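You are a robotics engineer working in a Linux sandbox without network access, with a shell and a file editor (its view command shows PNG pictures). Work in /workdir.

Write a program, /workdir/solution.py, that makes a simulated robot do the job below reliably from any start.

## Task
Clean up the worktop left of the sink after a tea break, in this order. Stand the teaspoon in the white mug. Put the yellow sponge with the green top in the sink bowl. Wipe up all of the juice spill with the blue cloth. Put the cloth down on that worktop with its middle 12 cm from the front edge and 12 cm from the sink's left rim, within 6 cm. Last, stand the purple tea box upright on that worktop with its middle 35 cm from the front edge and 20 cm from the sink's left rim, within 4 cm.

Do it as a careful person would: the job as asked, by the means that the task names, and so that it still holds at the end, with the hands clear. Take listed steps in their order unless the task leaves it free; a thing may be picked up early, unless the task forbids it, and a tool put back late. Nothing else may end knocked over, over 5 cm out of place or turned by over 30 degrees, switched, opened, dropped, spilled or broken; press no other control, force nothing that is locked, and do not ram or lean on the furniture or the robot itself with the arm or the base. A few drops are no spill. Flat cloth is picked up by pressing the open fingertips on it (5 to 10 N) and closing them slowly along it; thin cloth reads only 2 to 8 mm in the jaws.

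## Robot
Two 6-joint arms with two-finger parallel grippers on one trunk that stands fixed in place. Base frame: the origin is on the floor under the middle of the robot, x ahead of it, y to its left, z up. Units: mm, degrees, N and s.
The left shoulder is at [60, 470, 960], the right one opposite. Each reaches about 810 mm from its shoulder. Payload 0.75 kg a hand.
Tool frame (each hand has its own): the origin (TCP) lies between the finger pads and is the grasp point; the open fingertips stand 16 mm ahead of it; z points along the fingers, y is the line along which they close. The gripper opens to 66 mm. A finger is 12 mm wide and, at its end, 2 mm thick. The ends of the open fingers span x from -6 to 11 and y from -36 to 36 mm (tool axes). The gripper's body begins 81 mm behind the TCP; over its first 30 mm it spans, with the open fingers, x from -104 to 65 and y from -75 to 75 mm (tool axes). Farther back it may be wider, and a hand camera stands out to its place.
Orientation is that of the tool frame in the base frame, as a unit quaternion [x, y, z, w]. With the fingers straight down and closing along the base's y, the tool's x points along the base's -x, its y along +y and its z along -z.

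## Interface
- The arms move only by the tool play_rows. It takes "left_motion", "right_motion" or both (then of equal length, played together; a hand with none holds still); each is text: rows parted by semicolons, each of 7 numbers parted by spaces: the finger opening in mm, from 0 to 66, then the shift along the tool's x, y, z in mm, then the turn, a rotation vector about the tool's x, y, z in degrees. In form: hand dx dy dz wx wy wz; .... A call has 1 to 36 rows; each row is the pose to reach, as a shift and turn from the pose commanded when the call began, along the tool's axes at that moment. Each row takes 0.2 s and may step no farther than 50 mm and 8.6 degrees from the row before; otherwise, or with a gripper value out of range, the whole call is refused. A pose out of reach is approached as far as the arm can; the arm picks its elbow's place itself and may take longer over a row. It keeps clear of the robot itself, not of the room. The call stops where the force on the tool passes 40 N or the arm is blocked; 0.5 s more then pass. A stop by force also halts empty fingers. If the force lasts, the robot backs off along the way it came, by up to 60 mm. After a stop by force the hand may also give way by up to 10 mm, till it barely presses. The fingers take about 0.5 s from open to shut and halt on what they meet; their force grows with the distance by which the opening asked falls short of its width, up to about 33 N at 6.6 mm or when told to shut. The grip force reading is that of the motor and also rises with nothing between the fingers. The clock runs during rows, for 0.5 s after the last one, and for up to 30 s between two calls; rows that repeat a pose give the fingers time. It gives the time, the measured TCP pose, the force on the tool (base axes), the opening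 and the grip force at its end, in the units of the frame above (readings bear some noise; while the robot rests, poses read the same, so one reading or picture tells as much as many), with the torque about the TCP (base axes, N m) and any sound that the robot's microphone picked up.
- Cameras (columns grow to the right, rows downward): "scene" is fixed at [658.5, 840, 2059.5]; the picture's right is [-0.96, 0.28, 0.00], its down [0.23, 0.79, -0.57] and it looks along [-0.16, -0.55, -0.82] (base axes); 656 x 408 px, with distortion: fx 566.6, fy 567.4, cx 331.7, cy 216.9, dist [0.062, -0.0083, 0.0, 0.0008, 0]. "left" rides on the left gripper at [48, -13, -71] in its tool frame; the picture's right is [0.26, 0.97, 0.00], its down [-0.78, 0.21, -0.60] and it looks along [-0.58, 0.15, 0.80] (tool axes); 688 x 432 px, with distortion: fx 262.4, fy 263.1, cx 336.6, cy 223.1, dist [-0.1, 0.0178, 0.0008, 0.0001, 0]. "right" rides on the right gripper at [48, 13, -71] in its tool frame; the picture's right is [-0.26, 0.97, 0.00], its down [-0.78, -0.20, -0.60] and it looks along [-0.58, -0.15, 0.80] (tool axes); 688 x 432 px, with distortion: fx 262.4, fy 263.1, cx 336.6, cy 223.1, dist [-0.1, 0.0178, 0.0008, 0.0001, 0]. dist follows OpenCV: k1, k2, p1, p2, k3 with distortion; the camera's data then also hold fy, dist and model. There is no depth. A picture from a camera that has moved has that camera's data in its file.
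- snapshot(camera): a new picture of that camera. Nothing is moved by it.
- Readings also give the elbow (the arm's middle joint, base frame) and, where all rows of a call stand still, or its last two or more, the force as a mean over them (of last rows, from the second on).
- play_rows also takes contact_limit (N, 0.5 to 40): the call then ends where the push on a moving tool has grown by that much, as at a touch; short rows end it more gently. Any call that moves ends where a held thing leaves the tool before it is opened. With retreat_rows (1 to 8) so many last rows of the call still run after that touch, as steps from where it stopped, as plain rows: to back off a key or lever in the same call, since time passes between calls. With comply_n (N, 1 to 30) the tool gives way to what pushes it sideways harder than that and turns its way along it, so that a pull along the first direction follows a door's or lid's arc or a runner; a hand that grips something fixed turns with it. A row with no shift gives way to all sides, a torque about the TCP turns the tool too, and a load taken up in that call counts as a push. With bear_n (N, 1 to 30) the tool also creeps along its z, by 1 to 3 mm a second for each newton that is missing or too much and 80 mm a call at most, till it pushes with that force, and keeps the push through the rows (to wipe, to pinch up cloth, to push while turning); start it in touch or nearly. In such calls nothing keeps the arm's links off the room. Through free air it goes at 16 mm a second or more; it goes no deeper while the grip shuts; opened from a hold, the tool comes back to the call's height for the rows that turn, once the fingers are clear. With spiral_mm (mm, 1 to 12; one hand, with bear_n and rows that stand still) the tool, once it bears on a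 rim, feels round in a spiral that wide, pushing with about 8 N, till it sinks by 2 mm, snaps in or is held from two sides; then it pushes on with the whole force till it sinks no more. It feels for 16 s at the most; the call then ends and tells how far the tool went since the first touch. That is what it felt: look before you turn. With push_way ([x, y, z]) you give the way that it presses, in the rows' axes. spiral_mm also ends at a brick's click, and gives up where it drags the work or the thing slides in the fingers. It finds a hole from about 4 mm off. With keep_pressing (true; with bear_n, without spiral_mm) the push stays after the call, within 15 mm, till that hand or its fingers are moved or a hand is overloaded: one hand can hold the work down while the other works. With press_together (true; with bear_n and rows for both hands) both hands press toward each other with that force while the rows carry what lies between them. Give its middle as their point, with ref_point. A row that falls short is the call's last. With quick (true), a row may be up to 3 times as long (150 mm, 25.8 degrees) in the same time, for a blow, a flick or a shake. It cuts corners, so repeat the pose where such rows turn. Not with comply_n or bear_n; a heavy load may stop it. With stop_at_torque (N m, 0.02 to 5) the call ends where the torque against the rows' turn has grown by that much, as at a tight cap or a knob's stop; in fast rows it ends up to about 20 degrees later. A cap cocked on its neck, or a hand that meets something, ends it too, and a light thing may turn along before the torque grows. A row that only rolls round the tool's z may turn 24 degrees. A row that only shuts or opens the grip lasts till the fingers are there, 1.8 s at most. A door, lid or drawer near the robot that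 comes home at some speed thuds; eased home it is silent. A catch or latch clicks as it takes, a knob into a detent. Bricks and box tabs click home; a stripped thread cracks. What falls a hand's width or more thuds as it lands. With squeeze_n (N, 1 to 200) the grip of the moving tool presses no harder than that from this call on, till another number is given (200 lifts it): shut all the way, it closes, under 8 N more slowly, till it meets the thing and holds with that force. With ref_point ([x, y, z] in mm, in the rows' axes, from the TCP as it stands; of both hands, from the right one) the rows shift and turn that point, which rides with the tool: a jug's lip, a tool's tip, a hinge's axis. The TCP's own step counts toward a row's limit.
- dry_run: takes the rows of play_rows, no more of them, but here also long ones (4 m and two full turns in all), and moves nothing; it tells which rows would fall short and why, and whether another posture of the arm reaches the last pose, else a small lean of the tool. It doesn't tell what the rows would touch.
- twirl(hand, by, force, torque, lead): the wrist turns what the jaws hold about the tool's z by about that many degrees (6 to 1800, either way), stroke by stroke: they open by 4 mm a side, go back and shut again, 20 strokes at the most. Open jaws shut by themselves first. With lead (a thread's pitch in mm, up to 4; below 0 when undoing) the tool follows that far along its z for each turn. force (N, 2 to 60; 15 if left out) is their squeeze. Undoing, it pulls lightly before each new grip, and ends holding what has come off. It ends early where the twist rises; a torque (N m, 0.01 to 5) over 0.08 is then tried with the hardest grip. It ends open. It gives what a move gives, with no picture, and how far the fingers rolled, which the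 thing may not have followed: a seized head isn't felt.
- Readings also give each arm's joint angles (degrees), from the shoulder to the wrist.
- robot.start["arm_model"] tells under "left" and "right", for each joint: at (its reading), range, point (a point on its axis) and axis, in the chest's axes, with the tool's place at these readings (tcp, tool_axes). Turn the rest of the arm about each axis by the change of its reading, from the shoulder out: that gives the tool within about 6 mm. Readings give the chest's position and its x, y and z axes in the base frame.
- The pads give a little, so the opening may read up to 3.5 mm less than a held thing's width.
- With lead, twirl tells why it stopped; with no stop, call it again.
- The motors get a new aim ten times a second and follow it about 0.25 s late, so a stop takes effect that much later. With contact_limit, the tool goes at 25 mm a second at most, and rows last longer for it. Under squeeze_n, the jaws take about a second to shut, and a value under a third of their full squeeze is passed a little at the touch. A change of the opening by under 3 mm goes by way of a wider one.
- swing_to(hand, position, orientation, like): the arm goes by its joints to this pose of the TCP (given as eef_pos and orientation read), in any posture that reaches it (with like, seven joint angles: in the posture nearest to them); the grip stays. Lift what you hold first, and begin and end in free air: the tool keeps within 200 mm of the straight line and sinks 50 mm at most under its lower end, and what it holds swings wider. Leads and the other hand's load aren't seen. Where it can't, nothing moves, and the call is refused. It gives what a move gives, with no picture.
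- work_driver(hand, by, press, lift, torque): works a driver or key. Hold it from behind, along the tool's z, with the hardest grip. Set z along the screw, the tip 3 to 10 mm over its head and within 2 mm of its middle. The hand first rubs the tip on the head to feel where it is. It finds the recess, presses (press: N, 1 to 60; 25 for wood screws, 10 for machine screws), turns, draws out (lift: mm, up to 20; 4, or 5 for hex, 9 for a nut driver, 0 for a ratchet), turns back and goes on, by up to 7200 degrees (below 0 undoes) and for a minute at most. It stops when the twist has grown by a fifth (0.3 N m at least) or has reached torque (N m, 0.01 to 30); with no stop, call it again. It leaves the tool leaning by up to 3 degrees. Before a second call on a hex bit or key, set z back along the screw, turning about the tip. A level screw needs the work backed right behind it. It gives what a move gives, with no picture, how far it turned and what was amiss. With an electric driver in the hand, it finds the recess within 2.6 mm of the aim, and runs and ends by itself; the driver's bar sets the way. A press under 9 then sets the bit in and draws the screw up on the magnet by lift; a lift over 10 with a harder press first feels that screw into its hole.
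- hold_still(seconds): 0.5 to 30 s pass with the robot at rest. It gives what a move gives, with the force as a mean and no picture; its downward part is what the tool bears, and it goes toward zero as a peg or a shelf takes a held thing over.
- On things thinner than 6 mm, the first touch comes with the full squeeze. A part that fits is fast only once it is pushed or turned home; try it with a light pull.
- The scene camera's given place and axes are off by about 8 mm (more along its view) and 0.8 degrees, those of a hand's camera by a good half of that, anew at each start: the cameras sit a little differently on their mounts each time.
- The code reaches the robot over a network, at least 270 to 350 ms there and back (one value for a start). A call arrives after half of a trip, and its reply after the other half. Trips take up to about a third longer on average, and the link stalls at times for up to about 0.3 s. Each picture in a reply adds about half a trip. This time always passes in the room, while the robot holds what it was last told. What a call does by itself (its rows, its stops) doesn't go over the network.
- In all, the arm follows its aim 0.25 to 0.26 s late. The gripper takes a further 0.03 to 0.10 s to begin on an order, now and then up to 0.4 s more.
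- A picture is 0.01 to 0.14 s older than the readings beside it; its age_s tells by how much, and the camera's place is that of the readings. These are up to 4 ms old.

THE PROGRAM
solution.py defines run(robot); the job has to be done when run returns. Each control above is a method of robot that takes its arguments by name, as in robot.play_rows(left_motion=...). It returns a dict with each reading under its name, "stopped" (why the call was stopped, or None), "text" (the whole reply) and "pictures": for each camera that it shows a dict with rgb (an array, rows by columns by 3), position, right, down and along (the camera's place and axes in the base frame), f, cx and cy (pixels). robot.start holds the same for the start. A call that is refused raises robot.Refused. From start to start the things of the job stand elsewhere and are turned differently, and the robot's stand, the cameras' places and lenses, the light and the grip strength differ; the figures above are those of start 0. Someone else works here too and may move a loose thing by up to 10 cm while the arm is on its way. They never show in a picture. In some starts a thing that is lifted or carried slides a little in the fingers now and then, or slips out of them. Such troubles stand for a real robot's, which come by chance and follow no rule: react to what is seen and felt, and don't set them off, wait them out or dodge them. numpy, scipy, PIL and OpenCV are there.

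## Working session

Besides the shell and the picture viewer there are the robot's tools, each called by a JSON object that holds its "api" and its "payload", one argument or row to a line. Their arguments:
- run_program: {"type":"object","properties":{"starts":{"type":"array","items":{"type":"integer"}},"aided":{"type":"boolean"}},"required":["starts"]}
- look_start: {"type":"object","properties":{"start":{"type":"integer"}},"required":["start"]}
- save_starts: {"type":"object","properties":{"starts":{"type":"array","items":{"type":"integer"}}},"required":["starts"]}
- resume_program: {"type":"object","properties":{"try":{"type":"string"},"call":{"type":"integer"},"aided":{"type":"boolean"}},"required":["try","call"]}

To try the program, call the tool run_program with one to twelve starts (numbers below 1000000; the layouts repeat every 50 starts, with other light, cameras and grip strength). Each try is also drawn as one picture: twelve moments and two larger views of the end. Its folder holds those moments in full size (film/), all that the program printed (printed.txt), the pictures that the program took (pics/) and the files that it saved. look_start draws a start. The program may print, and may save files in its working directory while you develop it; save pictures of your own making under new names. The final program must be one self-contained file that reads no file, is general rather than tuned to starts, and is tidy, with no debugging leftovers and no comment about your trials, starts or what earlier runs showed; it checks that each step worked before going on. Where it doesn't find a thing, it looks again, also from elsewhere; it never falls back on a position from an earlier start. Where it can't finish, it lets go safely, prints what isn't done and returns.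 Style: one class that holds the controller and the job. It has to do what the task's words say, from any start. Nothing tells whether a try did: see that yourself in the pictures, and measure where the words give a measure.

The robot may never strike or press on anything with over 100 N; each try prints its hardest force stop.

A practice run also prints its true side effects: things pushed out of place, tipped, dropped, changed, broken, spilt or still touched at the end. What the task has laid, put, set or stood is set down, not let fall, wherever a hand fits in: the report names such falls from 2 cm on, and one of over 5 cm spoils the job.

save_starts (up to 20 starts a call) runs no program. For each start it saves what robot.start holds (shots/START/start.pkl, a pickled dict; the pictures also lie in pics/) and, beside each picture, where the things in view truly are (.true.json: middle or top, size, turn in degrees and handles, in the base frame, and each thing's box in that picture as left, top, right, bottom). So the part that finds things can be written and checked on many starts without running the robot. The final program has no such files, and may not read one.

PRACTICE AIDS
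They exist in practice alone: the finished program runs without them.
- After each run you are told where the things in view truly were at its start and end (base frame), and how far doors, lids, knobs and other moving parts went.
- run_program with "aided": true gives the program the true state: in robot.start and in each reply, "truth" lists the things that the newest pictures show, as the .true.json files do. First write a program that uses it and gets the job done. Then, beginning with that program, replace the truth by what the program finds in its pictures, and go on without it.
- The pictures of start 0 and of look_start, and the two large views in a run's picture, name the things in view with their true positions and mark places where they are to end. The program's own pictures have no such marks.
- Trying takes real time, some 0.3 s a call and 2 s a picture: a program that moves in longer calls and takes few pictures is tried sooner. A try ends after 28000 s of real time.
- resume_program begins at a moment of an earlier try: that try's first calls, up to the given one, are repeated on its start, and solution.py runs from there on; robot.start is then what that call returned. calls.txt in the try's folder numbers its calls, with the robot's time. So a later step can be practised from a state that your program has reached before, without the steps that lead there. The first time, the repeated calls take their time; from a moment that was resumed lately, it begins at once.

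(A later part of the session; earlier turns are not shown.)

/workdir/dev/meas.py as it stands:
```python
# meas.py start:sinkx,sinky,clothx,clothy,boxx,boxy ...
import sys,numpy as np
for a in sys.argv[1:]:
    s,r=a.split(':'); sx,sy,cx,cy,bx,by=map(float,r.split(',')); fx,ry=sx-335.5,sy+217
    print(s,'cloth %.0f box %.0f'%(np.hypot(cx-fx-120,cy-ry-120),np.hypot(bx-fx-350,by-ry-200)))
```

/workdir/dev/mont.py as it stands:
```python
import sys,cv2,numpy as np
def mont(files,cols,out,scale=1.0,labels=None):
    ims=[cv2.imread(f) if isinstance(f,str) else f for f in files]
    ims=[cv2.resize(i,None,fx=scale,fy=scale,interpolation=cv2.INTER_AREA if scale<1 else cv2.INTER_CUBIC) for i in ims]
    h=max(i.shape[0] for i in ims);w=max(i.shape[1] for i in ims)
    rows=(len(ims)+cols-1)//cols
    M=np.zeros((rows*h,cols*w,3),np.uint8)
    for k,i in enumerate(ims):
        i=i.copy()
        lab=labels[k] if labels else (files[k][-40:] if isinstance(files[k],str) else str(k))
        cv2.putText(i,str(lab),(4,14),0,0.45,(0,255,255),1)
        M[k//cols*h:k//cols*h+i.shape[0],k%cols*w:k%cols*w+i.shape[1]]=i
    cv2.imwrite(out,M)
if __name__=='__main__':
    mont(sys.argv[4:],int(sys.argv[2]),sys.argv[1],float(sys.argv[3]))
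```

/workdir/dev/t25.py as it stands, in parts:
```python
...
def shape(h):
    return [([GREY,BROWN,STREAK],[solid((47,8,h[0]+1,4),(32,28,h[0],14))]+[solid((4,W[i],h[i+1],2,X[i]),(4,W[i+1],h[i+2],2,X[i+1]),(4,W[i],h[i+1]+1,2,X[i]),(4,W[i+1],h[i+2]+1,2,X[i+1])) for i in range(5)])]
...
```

View /workdir/v/a.jpg

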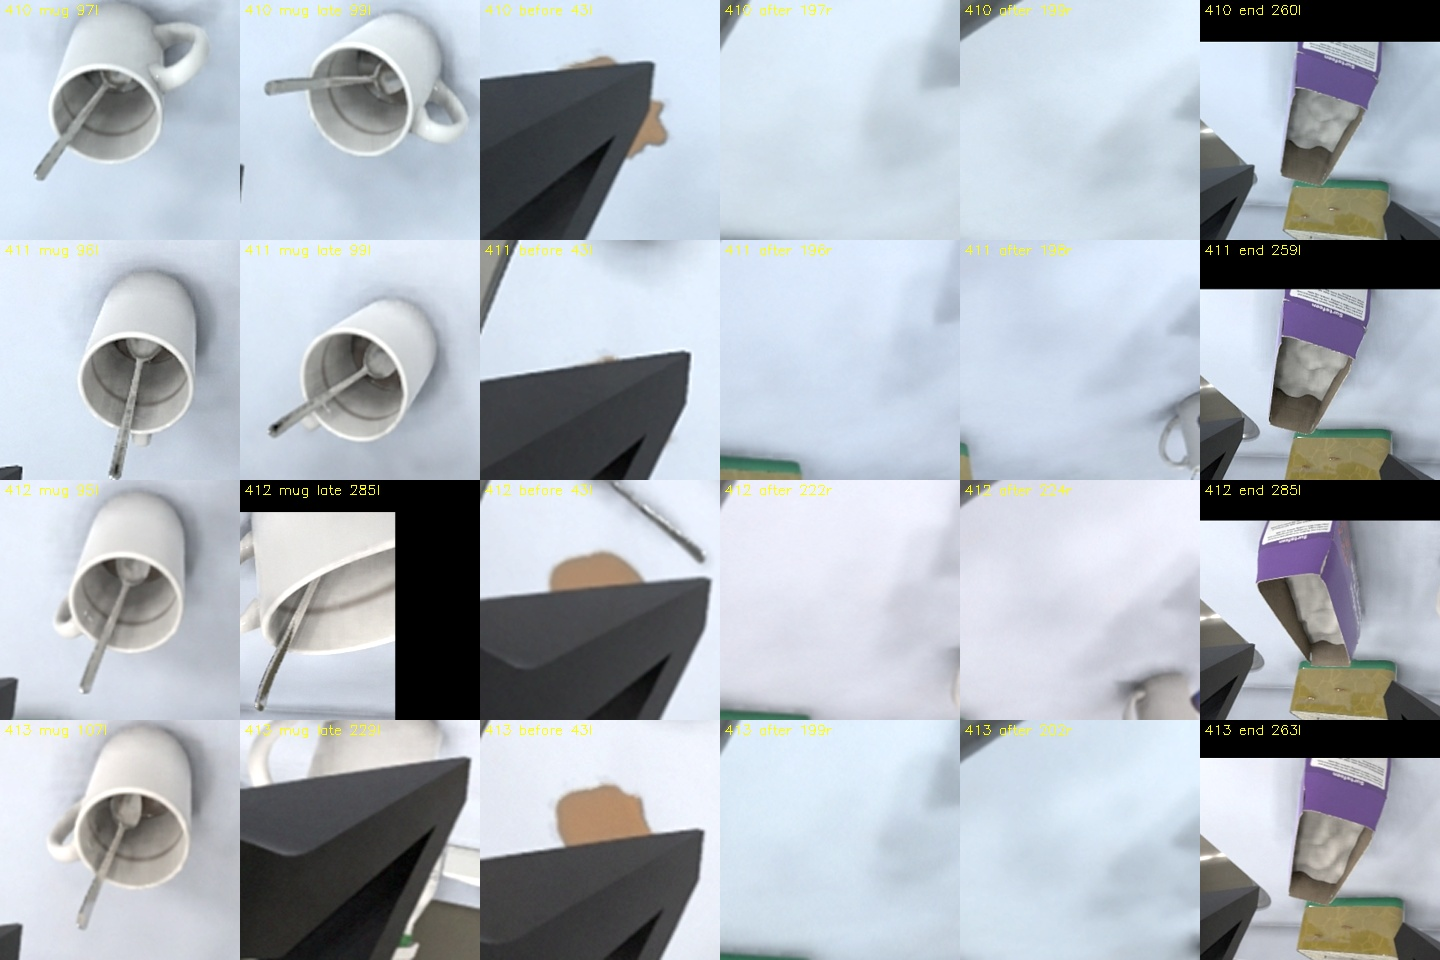

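View /workdir/v/b.jpg

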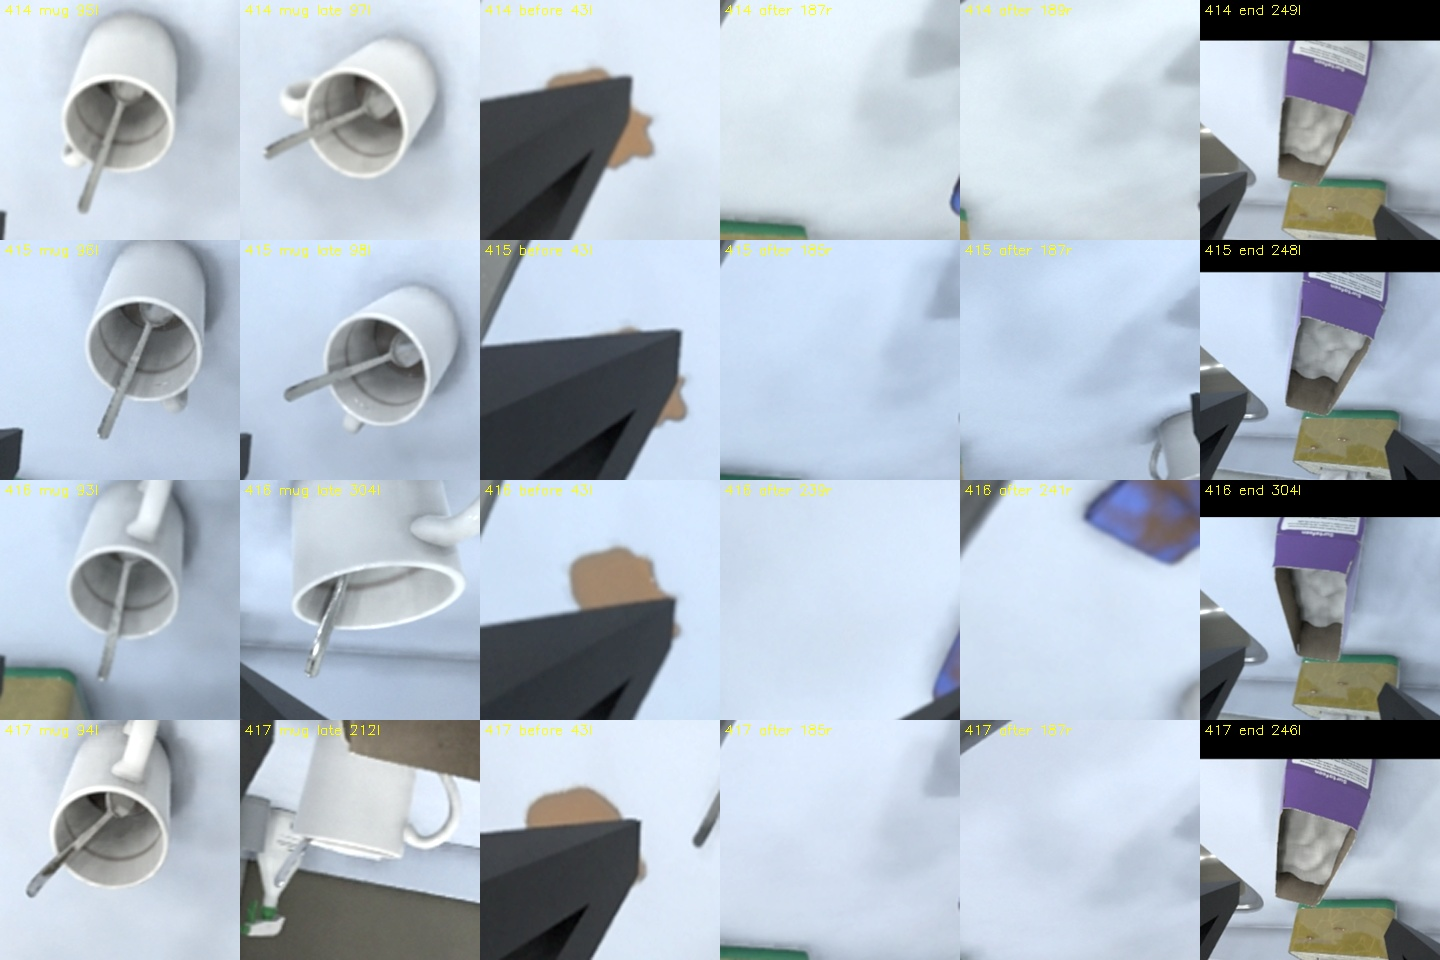

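View /workdir/v/c.jpg

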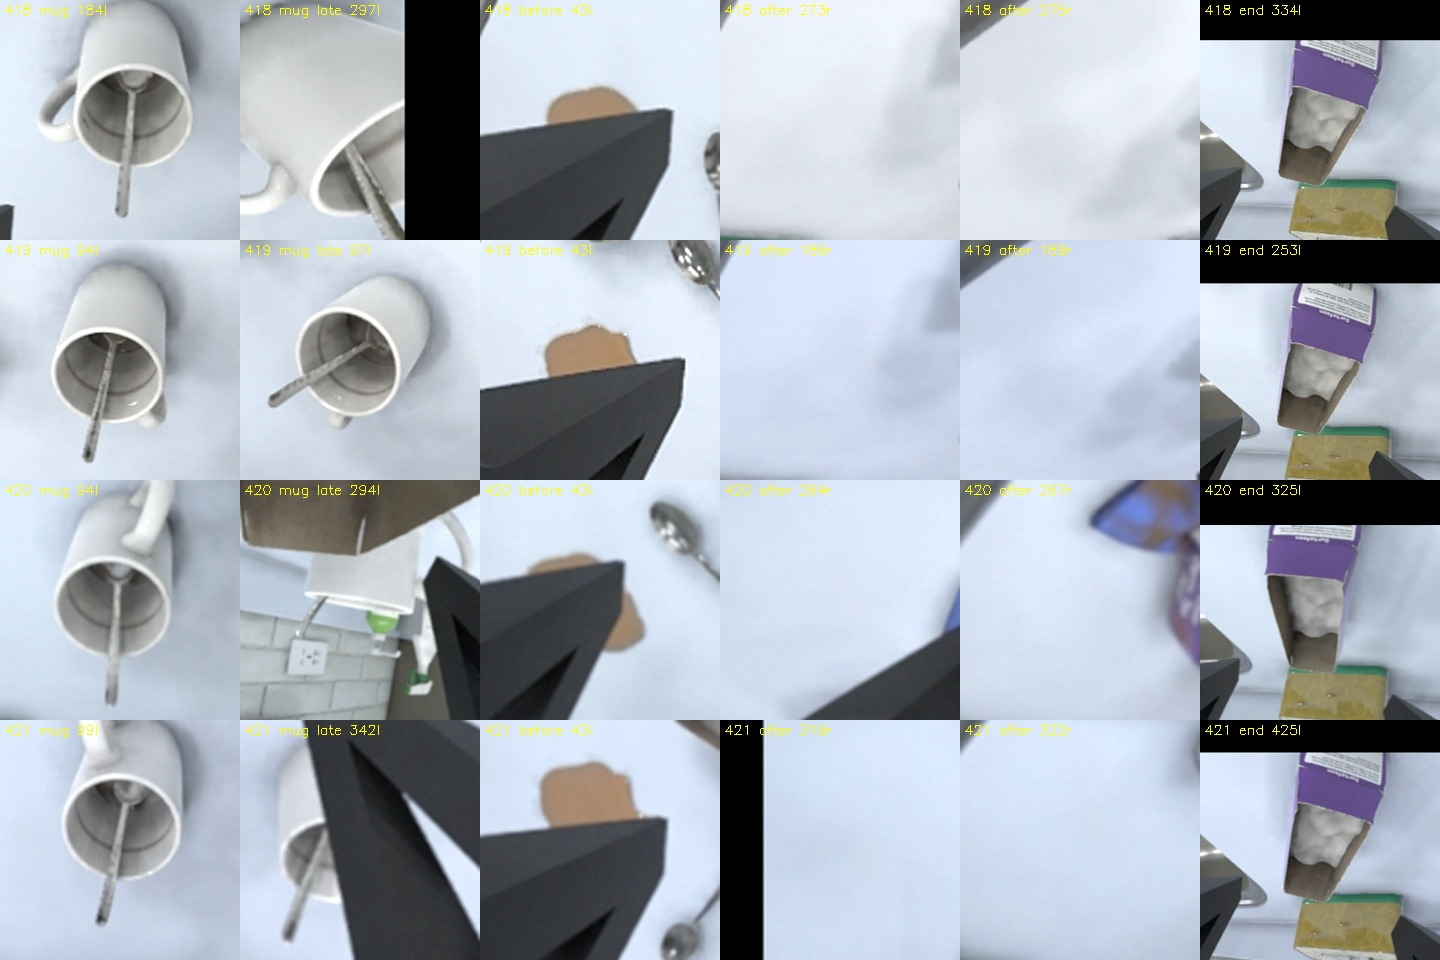

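{"api": "run_program", "payload": {
  "starts": [422,423,424,425,426,427,428,429,430,431,432,433]
}}

```text
start 422: the program ran to its end; ended at 390 s after 214 calls; force stops 0; side effects: none; picture: runs/039_start422/film.png
truly, at the start (base frame, mm): teaspoon middle [473.0, 114.0, 857.0], turned -163.0 degrees; mug white top [578.0, 306.0, 857.0], turned 27.0 degrees; sponge middle [385.0, -37.0, 866.0]; sink bowl top [625.0, -317.0, 712.0], turned -90.0 degrees; blue cloth middle [344.0, -203.0, 856.0], its own corners [[295.0, -90.0, 851.0], [297.0, -108.0, 860.0], [311.0, -93.0, 857.0], [309.0, -98.0, 855.0]], 27% lying open; tea box middle [320.0, 134.0, 889.0], turned 77.0 degrees; mug middle [594.0, 314.0, 897.0], turned 27.0 degrees
truly, at the end (base frame, mm): teaspoon middle [597.0, 299.0, 920.0], turned 158.0 degrees; sponge middle [555.0, -266.0, 725.0]; sink bowl top [625.0, -317.0, 712.0], turned -90.0 degrees; blue cloth middle [410.0, 16.0, 867.0], its own corners [[391.0, 126.0, 862.0], [426.0, 113.0, 893.0], [442.0, 120.0, 891.0], [432.0, 116.0, 889.0]], 21% lying open; tea box middle [631.0, 102.0, 889.0], turned 147.0 degrees; mug middle [594.0, 314.0, 897.0], turned 27.0 degrees
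truly, parts that move: tap lever turns from 0 (shut) to 24 (open) degrees: -0 at the start, -0 to -0 on the way, -0 at the end; tap spout turns from 0 (shut) to 100 (open) degrees: 0 at the start, 0 to 0 on the way, 0 at the end
The job is done.

start 423: the program ran to its end; ended at 411 s after 217 calls; force stops 0; side effects: none; picture: runs/039_start423/film.png
truly, at the start (base frame, mm): teaspoon middle [488.0, 146.0, 857.0], turned 66.0 degrees; mug white top [513.0, 356.0, 857.0], turned -63.0 degrees; sponge middle [408.0, -24.0, 866.0]; sink bowl top [626.0, -317.0, 712.0], turned -90.0 degrees; blue cloth middle [344.0, -203.0, 856.0], its own corners [[295.0, -90.0, 851.0], [297.0, -108.0, 860.0], [311.0, -93.0, 857.0], [309.0, -98.0, 855.0]], 27% lying open; tea box middle [319.0, 170.0, 889.0], turned -90.0 degrees; mug middle [521.0, 340.0, 897.0], turned -63.0 degrees
truly, at the end (base frame, mm): sponge middle [555.0, -258.0, 726.0]; sink bowl top [626.0, -317.0, 712.0], turned -90.0 degrees; blue cloth middle [405.0, 11.0, 866.0], its own corners [[315.0, -57.0, 873.0], [306.0, -18.0, 889.0], [293.0, -10.0, 884.0], [304.0, -17.0, 882.0]], 21% lying open; tea box middle [633.0, 98.0, 889.0], turned -33.0 degrees; mug middle [521.0, 340.0, 897.0], turned -63.0 degrees
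truly, parts that move: tap lever turns from 0 (shut) to 24 (open) degrees: -0 at the start, -0 to -0 on the way, -0 at the end; left sink cupboard door turns from 0 (shut) to 105 (open) degrees: 0 at the start, 0 to 0 on the way, 0 at the end; tap spout turns from 0 (shut) to 100 (open) degrees: 0 at the start, 0 to 0 on the way, 0 at the end
The job is done.

start 424: the program ran to its end; ended at 381 s after 215 calls; force stops 0; side effects: none; picture: runs/039_start424/film.png
truly, at the start (base frame, mm): teaspoon middle [501.0, 127.0, 857.0], turned -101.0 degrees; mug white top [610.0, 362.0, 857.0], turned 26.0 degrees; sponge middle [401.0, -34.0, 866.0]; sink bowl top [625.0, -317.0, 712.0], turned -90.0 degrees; blue cloth middle [344.0, -203.0, 856.0], its own corners [[295.0, -90.0, 851.0], [297.0, -108.0, 860.0], [311.0, -93.0, 857.0], [309.0, -98.0, 855.0]], 27% lying open; tea box middle [375.0, 168.0, 889.0], turned 8.0 degrees
truly, at the end (base frame, mm): teaspoon middle [631.0, 358.0, 921.0], turned 170.0 degrees; sponge middle [553.0, -262.0, 725.0]; sink bowl top [625.0, -317.0, 712.0], turned -90.0 degrees; blue cloth middle [405.0, 11.0, 865.0], its own corners [[301.0, -25.0, 854.0], [307.0, -8.0, 885.0], [297.0, -2.0, 880.0], [306.0, -14.0, 878.0]], 20% lying open; tea box middle [635.0, 96.0, 889.0], turned -34.0 degrees; mug middle [626.0, 370.0, 897.0], turned 26.0 degrees
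truly, parts that move: towel dispenser cover turns from 0 (shut) to 80 (open) degrees: 0 at the start, 0 to 0 on the way, 0 at the end; tap lever turns from 0 (shut) to 24 (open) degrees: -0 at the start, -0 to -0 on the way, -0 at the end; tap spout turns from 0 (shut) to 100 (open) degrees: 0 at the start, 0 to 0 on the way, 0 at the end
The job is done.

start 425: the program ran to its end; ended at 396 s after 214 calls; force stops 0; side effects: none; picture: runs/039_start425/film.png
truly, at the start (base frame, mm): teaspoon middle [500.0, 131.0, 857.0], turned -167.0 degrees; sponge middle [417.0, -39.0, 866.0]; sink bowl top [625.0, -317.0, 712.0], turned -90.0 degrees; blue cloth middle [344.0, -203.0, 856.0], its own corners [[295.0, -90.0, 851.0], [297.0, -108.0, 860.0], [311.0, -93.0, 857.0], [309.0, -98.0, 855.0]], 27% lying open; left worktop top [638.0, 530.0, 850.0], turned -90.0 degrees; tea box middle [360.0, 103.0, 889.0], turned -101.0 degrees; mug middle [489.0, 291.0, 897.0], turned -11.0 degrees
truly, at the end (base frame, mm): teaspoon middle [489.0, 286.0, 920.0], turned 154.0 degrees; sponge middle [555.0, -262.0, 725.0]; sink bowl top [625.0, -317.0, 712.0], turned -90.0 degrees; blue cloth middle [438.0, 16.0, 863.0], its own corners [[459.0, 130.0, 861.0], [474.0, 109.0, 879.0], [492.0, 112.0, 875.0], [484.0, 111.0, 875.0]], 23% lying open; left worktop top [638.0, 530.0, 850.0], turned -90.0 degrees; tea box middle [632.0, 100.0, 889.0], turned -34.0 degrees; mug middle [489.0, 291.0, 897.0], turned -11.0 degrees
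truly, parts that move: tap lever turns from 0 (shut) to 24 (open) degrees: -0 at the start, -0 to -0 on the way, -0 at the end; left sink cupboard door turns from 0 (shut) to 105 (open) degrees: 0 at the start, 0 to 0 on the way, 0 at the end; tap spout turns from 0 (shut) to 100 (open) degrees: 0 at the start, 0 to 0 on the way, 0 at the end
The job is done.

start 426: the program ran to its end; ended at 526 s after 285 calls; force stops 0; side effects: none; picture: runs/039_start426/film.png
truly, at the start (base frame, mm): teaspoon middle [411.0, 143.0, 857.0], turned 94.0 degrees; mug white top [540.0, 294.0, 857.0], turned -109.0 degrees; sponge middle [377.0, 20.0, 866.0]; sink bowl top [626.0, -317.0, 712.0], turned -90.0 degrees; blue cloth middle [344.0, -203.0, 856.0], its own corners [[295.0, -90.0, 851.0], [297.0, -108.0, 860.0], [311.0, -93.0, 857.0], [309.0, -98.0, 855.0]], 27% lying open; left worktop top [638.0, 530.0, 850.0], turned -90.0 degrees; tea box middle [324.0, 150.0, 889.0], turned 82.0 degrees; mug middle [534.0, 277.0, 897.0], turned -109.0 degrees
truly, at the end (base frame, mm): teaspoon middle [559.0, 289.0, 920.0], turned 159.0 degrees; mug white top [540.0, 294.0, 857.0], turned -109.0 degrees; sponge middle [559.0, -259.0, 725.0]; sink bowl top [626.0, -317.0, 712.0], turned -90.0 degrees; blue cloth middle [403.0, 25.0, 866.0], its own corners [[404.0, 135.0, 853.0], [420.0, 122.0, 893.0], [433.0, 129.0, 889.0], [421.0, 125.0, 887.0]], 21% lying open; left worktop top [638.0, 530.0, 850.0], turned -90.0 degrees; tea box middle [635.0, 102.0, 889.0], turned 147.0 degrees; mug middle [534.0, 277.0, 897.0], turned -109.0 degrees
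truly, parts that move: tap spout turns from 0 (shut) to 100 (open) degrees: 0 at the start, 0 to 0 on the way, 0 at the end; tap lever turns from 0 (shut) to 24 (open) degrees: -0 at the start, -0 to -0 on the way, -0 at the end
stand the tea box at its place: the left arm was stopped: stopped in row 8 (left hand): the held thing left the tool; the commanded pose is now the measured one
The job is done.

start 427: the program ran to its end; ended at 377 s after 210 calls; force stops 0; side effects: none; picture: runs/039_start427/film.png
truly, at the start (base frame, mm): teaspoon middle [484.0, 142.0, 857.0], turned 55.0 degrees; sponge middle [330.0, 44.0, 866.0]; sink bowl top [625.0, -317.0, 712.0], turned -90.0 degrees; blue cloth middle [344.0, -203.0, 856.0], its own corners [[295.0, -90.0, 851.0], [297.0, -108.0, 860.0], [311.0, -93.0, 857.0], [309.0, -98.0, 855.0]], 27% lying open; tea box middle [335.0, 161.0, 889.0], turned 1.0 degrees; mug middle [596.0, 316.0, 897.0], turned 26.0 degrees
truly, at the end (base frame, mm): teaspoon middle [599.0, 304.0, 920.0], turned 162.0 degrees; sponge middle [564.0, -274.0, 725.0]; sink bowl top [625.0, -317.0, 712.0], turned -90.0 degrees; blue cloth middle [410.0, 8.0, 866.0], its own corners [[313.0, -47.0, 852.0], [320.0, -33.0, 891.0], [309.0, -31.0, 885.0], [327.0, -47.0, 876.0]], 21% lying open; tea box middle [635.0, 99.0, 889.0], turned -34.0 degrees; mug middle [596.0, 316.0, 897.0], turned 26.0 degrees
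truly, parts that move: tap lever turns from 0 (shut) to 24 (open) degrees: -0 at the start, -0 to -0 on the way, -0 at the end; tap spout turns from 0 (shut) to 100 (open) degrees: 0 at the start, 0 to 0 on the way, 0 at the end
The job is done.

start 428: the program ran to its end; ended at 437 s after 244 calls; force stops 0; side effects: none; picture: runs/039_start428/film.png
truly, at the start (base frame, mm): teaspoon middle [506.0, 137.0, 857.0], turned -176.0 degrees; mug white top [411.0, 342.0, 857.0], turned -143.0 degrees; sponge middle [402.0, 18.0, 866.0]; sink bowl top [625.0, -317.0, 712.0], turned -90.0 degrees; blue cloth middle [344.0, -203.0, 856.0], its own corners [[295.0, -90.0, 851.0], [297.0, -108.0, 860.0], [311.0, -93.0, 857.0], [309.0, -98.0, 855.0]], 27% lying open; left worktop top [638.0, 530.0, 850.0], turned -90.0 degrees; tea box middle [353.0, 157.0, 889.0], turned -95.0 degrees; sink plug middle [582.0, 830.0, 873.0], turned -90.0 degrees; dish brush middle [587.0, 1015.0, 870.0], turned -85.0 degrees; mug middle [397.0, 331.0, 897.0], turned -143.0 degrees
truly, at the end (base frame, mm): teaspoon middle [420.0, 323.0, 920.0], turned 113.0 degrees; mug white top [411.0, 342.0, 857.0], turned -143.0 degrees; sponge middle [550.0, -260.0, 742.0]; sink bowl top [625.0, -317.0, 712.0], turned -90.0 degrees; blue cloth middle [406.0, -1.0, 867.0], its own corners [[338.0, -87.0, 856.0], [322.0, -56.0, 892.0], [306.0, -47.0, 890.0], [316.0, -51.0, 888.0]], 21% lying open; left worktop top [638.0, 530.0, 850.0], turned -90.0 degrees; tea box middle [635.0, 97.0, 889.0], turned 147.0 degrees; mug middle [397.0, 331.0, 897.0], turned -143.0 degrees
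truly, parts that move: tap lever turns from 0 (shut) to 24 (open) degrees: -0 at the start, -0 to -0 on the way, -0 at the end; left sink cupboard door turns from 0 (shut) to 105 (open) degrees: 0 at the start, 0 to 0 on the way, 0 at the end; tap spout turns from 0 (shut) to 100 (open) degrees: 0 at the start, 0 to 0 on the way, 0 at the end
The job is done.

start 429: the program ran to its end; ended at 387 s after 215 calls; force stops 0; side effects: none; picture: runs/039_start429/film.png
truly, at the start (base frame, mm): teaspoon middle [480.0, 205.0, 857.0], turned -35.0 degrees; mug white top [629.0, 374.0, 857.0], turned -83.0 degrees; sponge middle [469.0, 38.0, 866.0]; sink bowl top [625.0, -267.0, 712.0], turned -90.0 degrees; blue cloth middle [344.0, -153.0, 856.0], its own corners [[295.0, -40.0, 851.0], [297.0, -58.0, 860.0], [311.0, -43.0, 857.0], [309.0, -48.0, 855.0]], 27% lying open; left worktop top [638.0, 580.0, 850.0], turned -90.0 degrees; tea box middle [331.0, 201.0, 889.0], turned -66.0 degrees; mug middle [631.0, 356.0, 897.0], turned -83.0 degrees
truly, at the end (base frame, mm): teaspoon middle [645.0, 364.0, 919.0], turned 138.0 degrees; mug white top [629.0, 374.0, 857.0], turned -83.0 degrees; sponge middle [548.0, -276.0, 724.0]; sink bowl top [625.0, -267.0, 712.0], turned -90.0 degrees; blue cloth middle [436.0, 62.0, 859.0], its own corners [[397.0, -57.0, 851.0], [392.0, -31.0, 860.0], [376.0, -35.0, 858.0], [384.0, -36.0, 855.0]], 27% lying open; left worktop top [638.0, 580.0, 850.0], turned -90.0 degrees; tea box middle [633.0, 151.0, 889.0], turned -29.0 degrees
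truly, parts that move: tap spout turns from 0 (shut) to 100 (open) degrees: 0 at the start, 0 to 0 on the way, 0 at the end; tap lever turns from 0 (shut) to 24 (open) degrees: -0 at the start, -0 to -0 on the way, -0 at the end; left sink cupboard door turns from 0 (shut) to 105 (open) degrees: 0 at the start, 0 to 0 on the way, 0 at the end
The job is done.

start 430: the program ran to its end; ended at 381 s after 213 calls; force stops 0; side effects: none; picture: runs/039_start430/film.png
truly, at the start (base frame, mm): teaspoon middle [462.0, 156.0, 857.0], turned -43.0 degrees; sponge middle [429.0, 24.0, 866.0]; sink bowl top [626.0, -317.0, 712.0], turned -90.0 degrees; blue cloth middle [344.0, -203.0, 856.0], its own corners [[295.0, -90.0, 851.0], [297.0, -108.0, 860.0], [311.0, -93.0, 857.0], [309.0, -98.0, 855.0]], 27% lying open; left worktop top [638.0, 530.0, 850.0], turned -90.0 degrees; tea box middle [332.0, 170.0, 889.0], turned -90.0 degrees; mug middle [505.0, 375.0, 897.0], turned -133.0 degrees
truly, at the end (base frame, mm): teaspoon middle [532.0, 377.0, 919.0], turned 140.0 degrees; sponge middle [554.0, -265.0, 725.0]; sink bowl top [626.0, -317.0, 712.0], turned -90.0 degrees; blue cloth middle [412.0, 10.0, 865.0], its own corners [[339.0, -75.0, 857.0], [337.0, -54.0, 882.0], [324.0, -53.0, 877.0], [335.0, -57.0, 874.0]], 21% lying open; left worktop top [638.0, 530.0, 850.0], turned -90.0 degrees; tea box middle [637.0, 99.0, 889.0], turned -33.0 degrees; mug middle [505.0, 375.0, 897.0], turned -133.0 degrees
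truly, parts that move: tap lever turns from 0 (shut) to 24 (open) degrees: -0 at the start, -0 to -0 on the way, -0 at the end; left sink cupboard door turns from 0 (shut) to 105 (open) degrees: 0 at the start, 0 to 0 on the way, 0 at the end; tap spout turns from 0 (shut) to 100 (open) degrees: 0 at the start, 0 to 0 on the way, 0 at the end
The job is done.

start 431: the program ran to its end; ended at 391 s after 214 calls; force stops 0; side effects: none; picture: runs/039_start431/film.png
truly, at the start (base frame, mm): teaspoon middle [488.0, 206.0, 857.0], turned 139.0 degrees; mug white top [572.0, 379.0, 857.0], turned -97.0 degrees; sponge middle [434.0, 17.0, 866.0]; sink bowl top [625.0, -267.0, 712.0], turned -90.0 degrees; blue cloth middle [344.0, -153.0, 856.0], its own corners [[295.0, -40.0, 851.0], [297.0, -58.0, 860.0], [311.0, -43.0, 857.0], [309.0, -48.0, 855.0]], 27% lying open; left worktop top [638.0, 580.0, 850.0], turned -90.0 degrees; tea box middle [358.0, 185.0, 889.0], turned -89.0 degrees; mug middle [570.0, 361.0, 897.0], turned -97.0 degrees
truly, at the end (base frame, mm): teaspoon middle [591.0, 371.0, 920.0], turned 170.0 degrees; mug white top [572.0, 379.0, 857.0], turned -97.0 degrees; sponge middle [555.0, -213.0, 725.0]; sink bowl top [625.0, -267.0, 712.0], turned -90.0 degrees; blue cloth middle [418.0, 42.0, 865.0], its own corners [[392.0, -64.0, 851.0], [369.0, -45.0, 870.0], [362.0, -50.0, 861.0], [375.0, -50.0, 861.0]], 21% lying open; left worktop top [638.0, 580.0, 850.0], turned -90.0 degrees; tea box middle [636.0, 148.0, 889.0], turned 151.0 degrees; mug middle [570.0, 361.0, 897.0], turned -97.0 degrees
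truly, parts that move: tap spout turns from 0 (shut) to 100 (open) degrees: 0 at the start, 0 to 0 on the way, 0 at the end; tap lever turns from 0 (shut) to 24 (open) degrees: -0 at the start, -0 to -0 on the way, -0 at the end
The job is done.

start 432: the program ran to its end; ended at 395 s after 216 calls; force stops 0; side effects: none; picture: runs/039_start432/film.png
truly, at the start (base frame, mm): teaspoon middle [463.0, 168.0, 857.0], turned 120.0 degrees; sponge middle [327.0, 72.0, 866.0]; sink bowl top [626.0, -267.0, 712.0], turned -90.0 degrees; blue cloth middle [344.0, -153.0, 856.0], its own corners [[295.0, -40.0, 851.0], [297.0, -58.0, 860.0], [311.0, -43.0, 857.0], [309.0, -48.0, 855.0]], 27% lying open; tea box middle [347.0, 222.0, 889.0], turned -71.0 degrees; mug middle [542.0, 410.0, 897.0], turned 17.0 degrees
truly, at the end (base frame, mm): mug white top [525.0, 405.0, 857.0], turned 17.0 degrees; sponge middle [556.0, -210.0, 725.0]; sink bowl top [626.0, -267.0, 712.0], turned -90.0 degrees; blue cloth middle [420.0, 54.0, 865.0], its own corners [[361.0, -40.0, 851.0], [350.0, -17.0, 878.0], [340.0, -19.0, 870.0], [354.0, -22.0, 867.0]], 22% lying open; tea box middle [637.0, 146.0, 889.0], turned -29.0 degrees; mug middle [542.0, 410.0, 897.0], turned 17.0 degrees
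truly, parts that move: tap spout turns from 0 (shut) to 100 (open) degrees: 0 at the start, 0 to 0 on the way, 0 at the end; tap lever turns from 0 (shut) to 24 (open) degrees: -0 at the start, -0 to -0 on the way, -0 at the end; left sink cupboard door turns from 0 (shut) to 105 (open) degrees: 0 at the start, 0 to 0 on the way, 0 at the end
The job is done.

start 433: the program ran to its end; ended at 393 s after 211 calls; force stops 0; side effects: none; picture: runs/039_start433/film.png
truly, at the start (base frame, mm): teaspoon middle [492.0, 138.0, 857.0], turned 25.0 degrees; mug white top [457.0, 316.0, 857.0], turned 160.0 degrees; sponge middle [415.0, 23.0, 866.0]; sink bowl top [625.0, -317.0, 712.0], turned -90.0 degrees; blue cloth middle [344.0, -203.0, 856.0], its own corners [[295.0, -90.0, 851.0], [297.0, -108.0, 860.0], [311.0, -93.0, 857.0], [309.0, -98.0, 855.0]], 27% lying open; left worktop top [638.0, 530.0, 850.0], turned -90.0 degrees; tea box middle [330.0, 170.0, 889.0], turned -90.0 degrees; mug middle [440.0, 322.0, 897.0], turned 160.0 degrees
truly, at the end (base frame, mm): mug white top [457.0, 316.0, 857.0], turned 160.0 degrees; sponge middle [562.0, -246.0, 742.0]; sink bowl top [625.0, -317.0, 712.0], turned -90.0 degrees; blue cloth middle [416.0, 2.0, 865.0], its own corners [[331.0, -77.0, 864.0], [322.0, -40.0, 888.0], [310.0, -36.0, 883.0], [318.0, -40.0, 881.0]], 24% lying open; left worktop top [638.0, 530.0, 850.0], turned -90.0 degrees; tea box middle [633.0, 103.0, 889.0], turned 147.0 degrees; mug middle [440.0, 322.0, 897.0], turned 160.0 degrees
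truly, parts that move: tap lever turns from 0 (shut) to 24 (open) degrees: -0 at the start, -0 to -0 on the way, -0 at the end; left sink cupboard door turns from 0 (shut) to 105 (open) degrees: 0 at the start, 0 to 0 on the way, 0 at the end; tap spout turns from 0 (shut) to 100 (open) degrees: 0 at the start, 0 to 0 on the way, 0 at the end
The job is done.
```

```bash
cd /workdir
python3 dev/meas.py 422:625,-317,410,16,631,102 423:626,-317,405,11,633,98 424:625,-317,405,11,635,96 425:625,-317,438,16,632,100 426:626,-317,403,25,635,102 427:625,-317,410,8,635,99 428:625,-317,406,-1,635,97 429:625,-267,436,62,633,151 430:626,-317,412,10,637,99 431:625,-267,418,42,636,148 432:626,-267,420,54,637,146 433:625,-317,416,2,633,103 | tr '\n' ';'
O=a python3 dev/fin.py 039 422:578,306,-317 423:513,356,-317 424:610,362,-317 425:471,294,-317 426:540,294,-317 427:580,308,-317; O=b python3 dev/fin.py 039 428:411,342,-317 429:629,374,-267 430:517,388,-317 431:572,379,-267 432:525,405,-267 433:457,316,-317
python3 -c "
import cv2,numpy as np
a=np.hstack([cv2.imread('v/a.jpg'),cv2.imread('v/b.jpg')]); cv2.imwrite('v/c.jpg',cv2.resize(a,None,fx=.62,fy=.62,interpolation=cv2.INTER_AREA))"
```

```text
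422 cloth 4 box 9;423 cloth 11 box 8;424 cloth 10 box 6;425 cloth 29 box 8;426 cloth 9 box 6;427 cloth 12 box 5;428 cloth 21 box 5;429 cloth 28 box 7;430 cloth 10 box 4;431 cloth 29 box 4;432 cloth 19 box 5;433 cloth 19 box 7;
```

View /workdir/v/c.jpg

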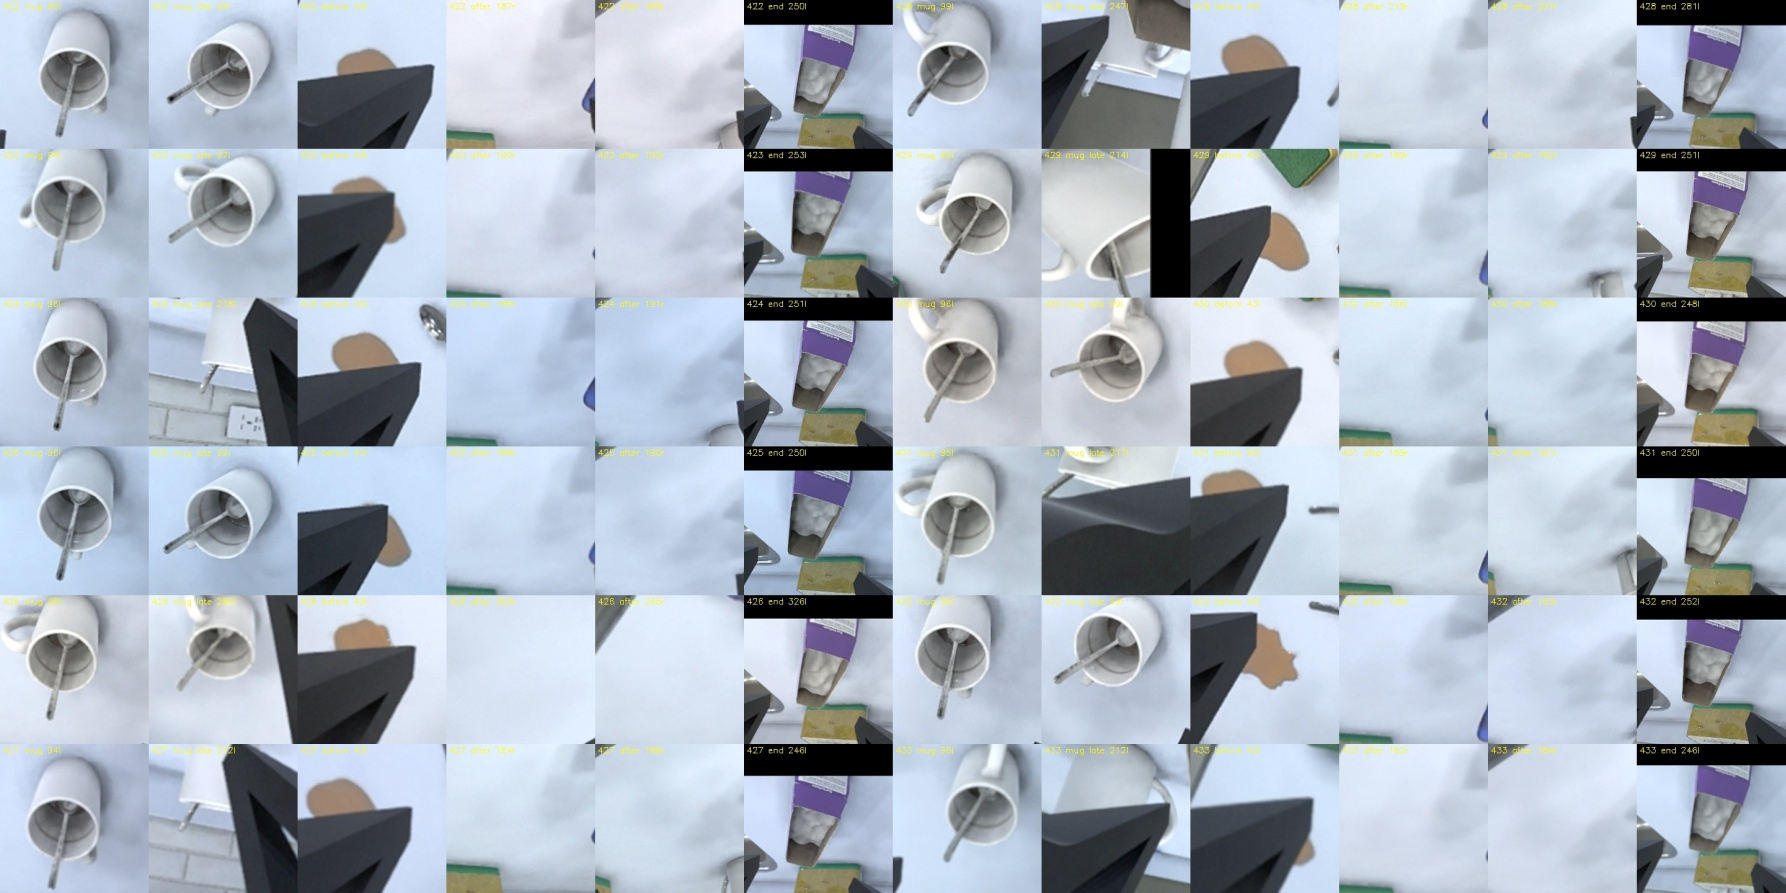

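```bash
cd /workdir; python3 -c "
import cv2,numpy as np
I=[cv2.imread(f'runs/039_start{s}/film.png') for s in (423,432)]
print([i.shape for i in I])
I=[i[int(i.shape[0]*.58):] for i in I]
cv2.imwrite('v/a.jpg',np.vstack(I))"
```

```text
[(1000, 1280, 3), (1000, 1280, 3)]
```

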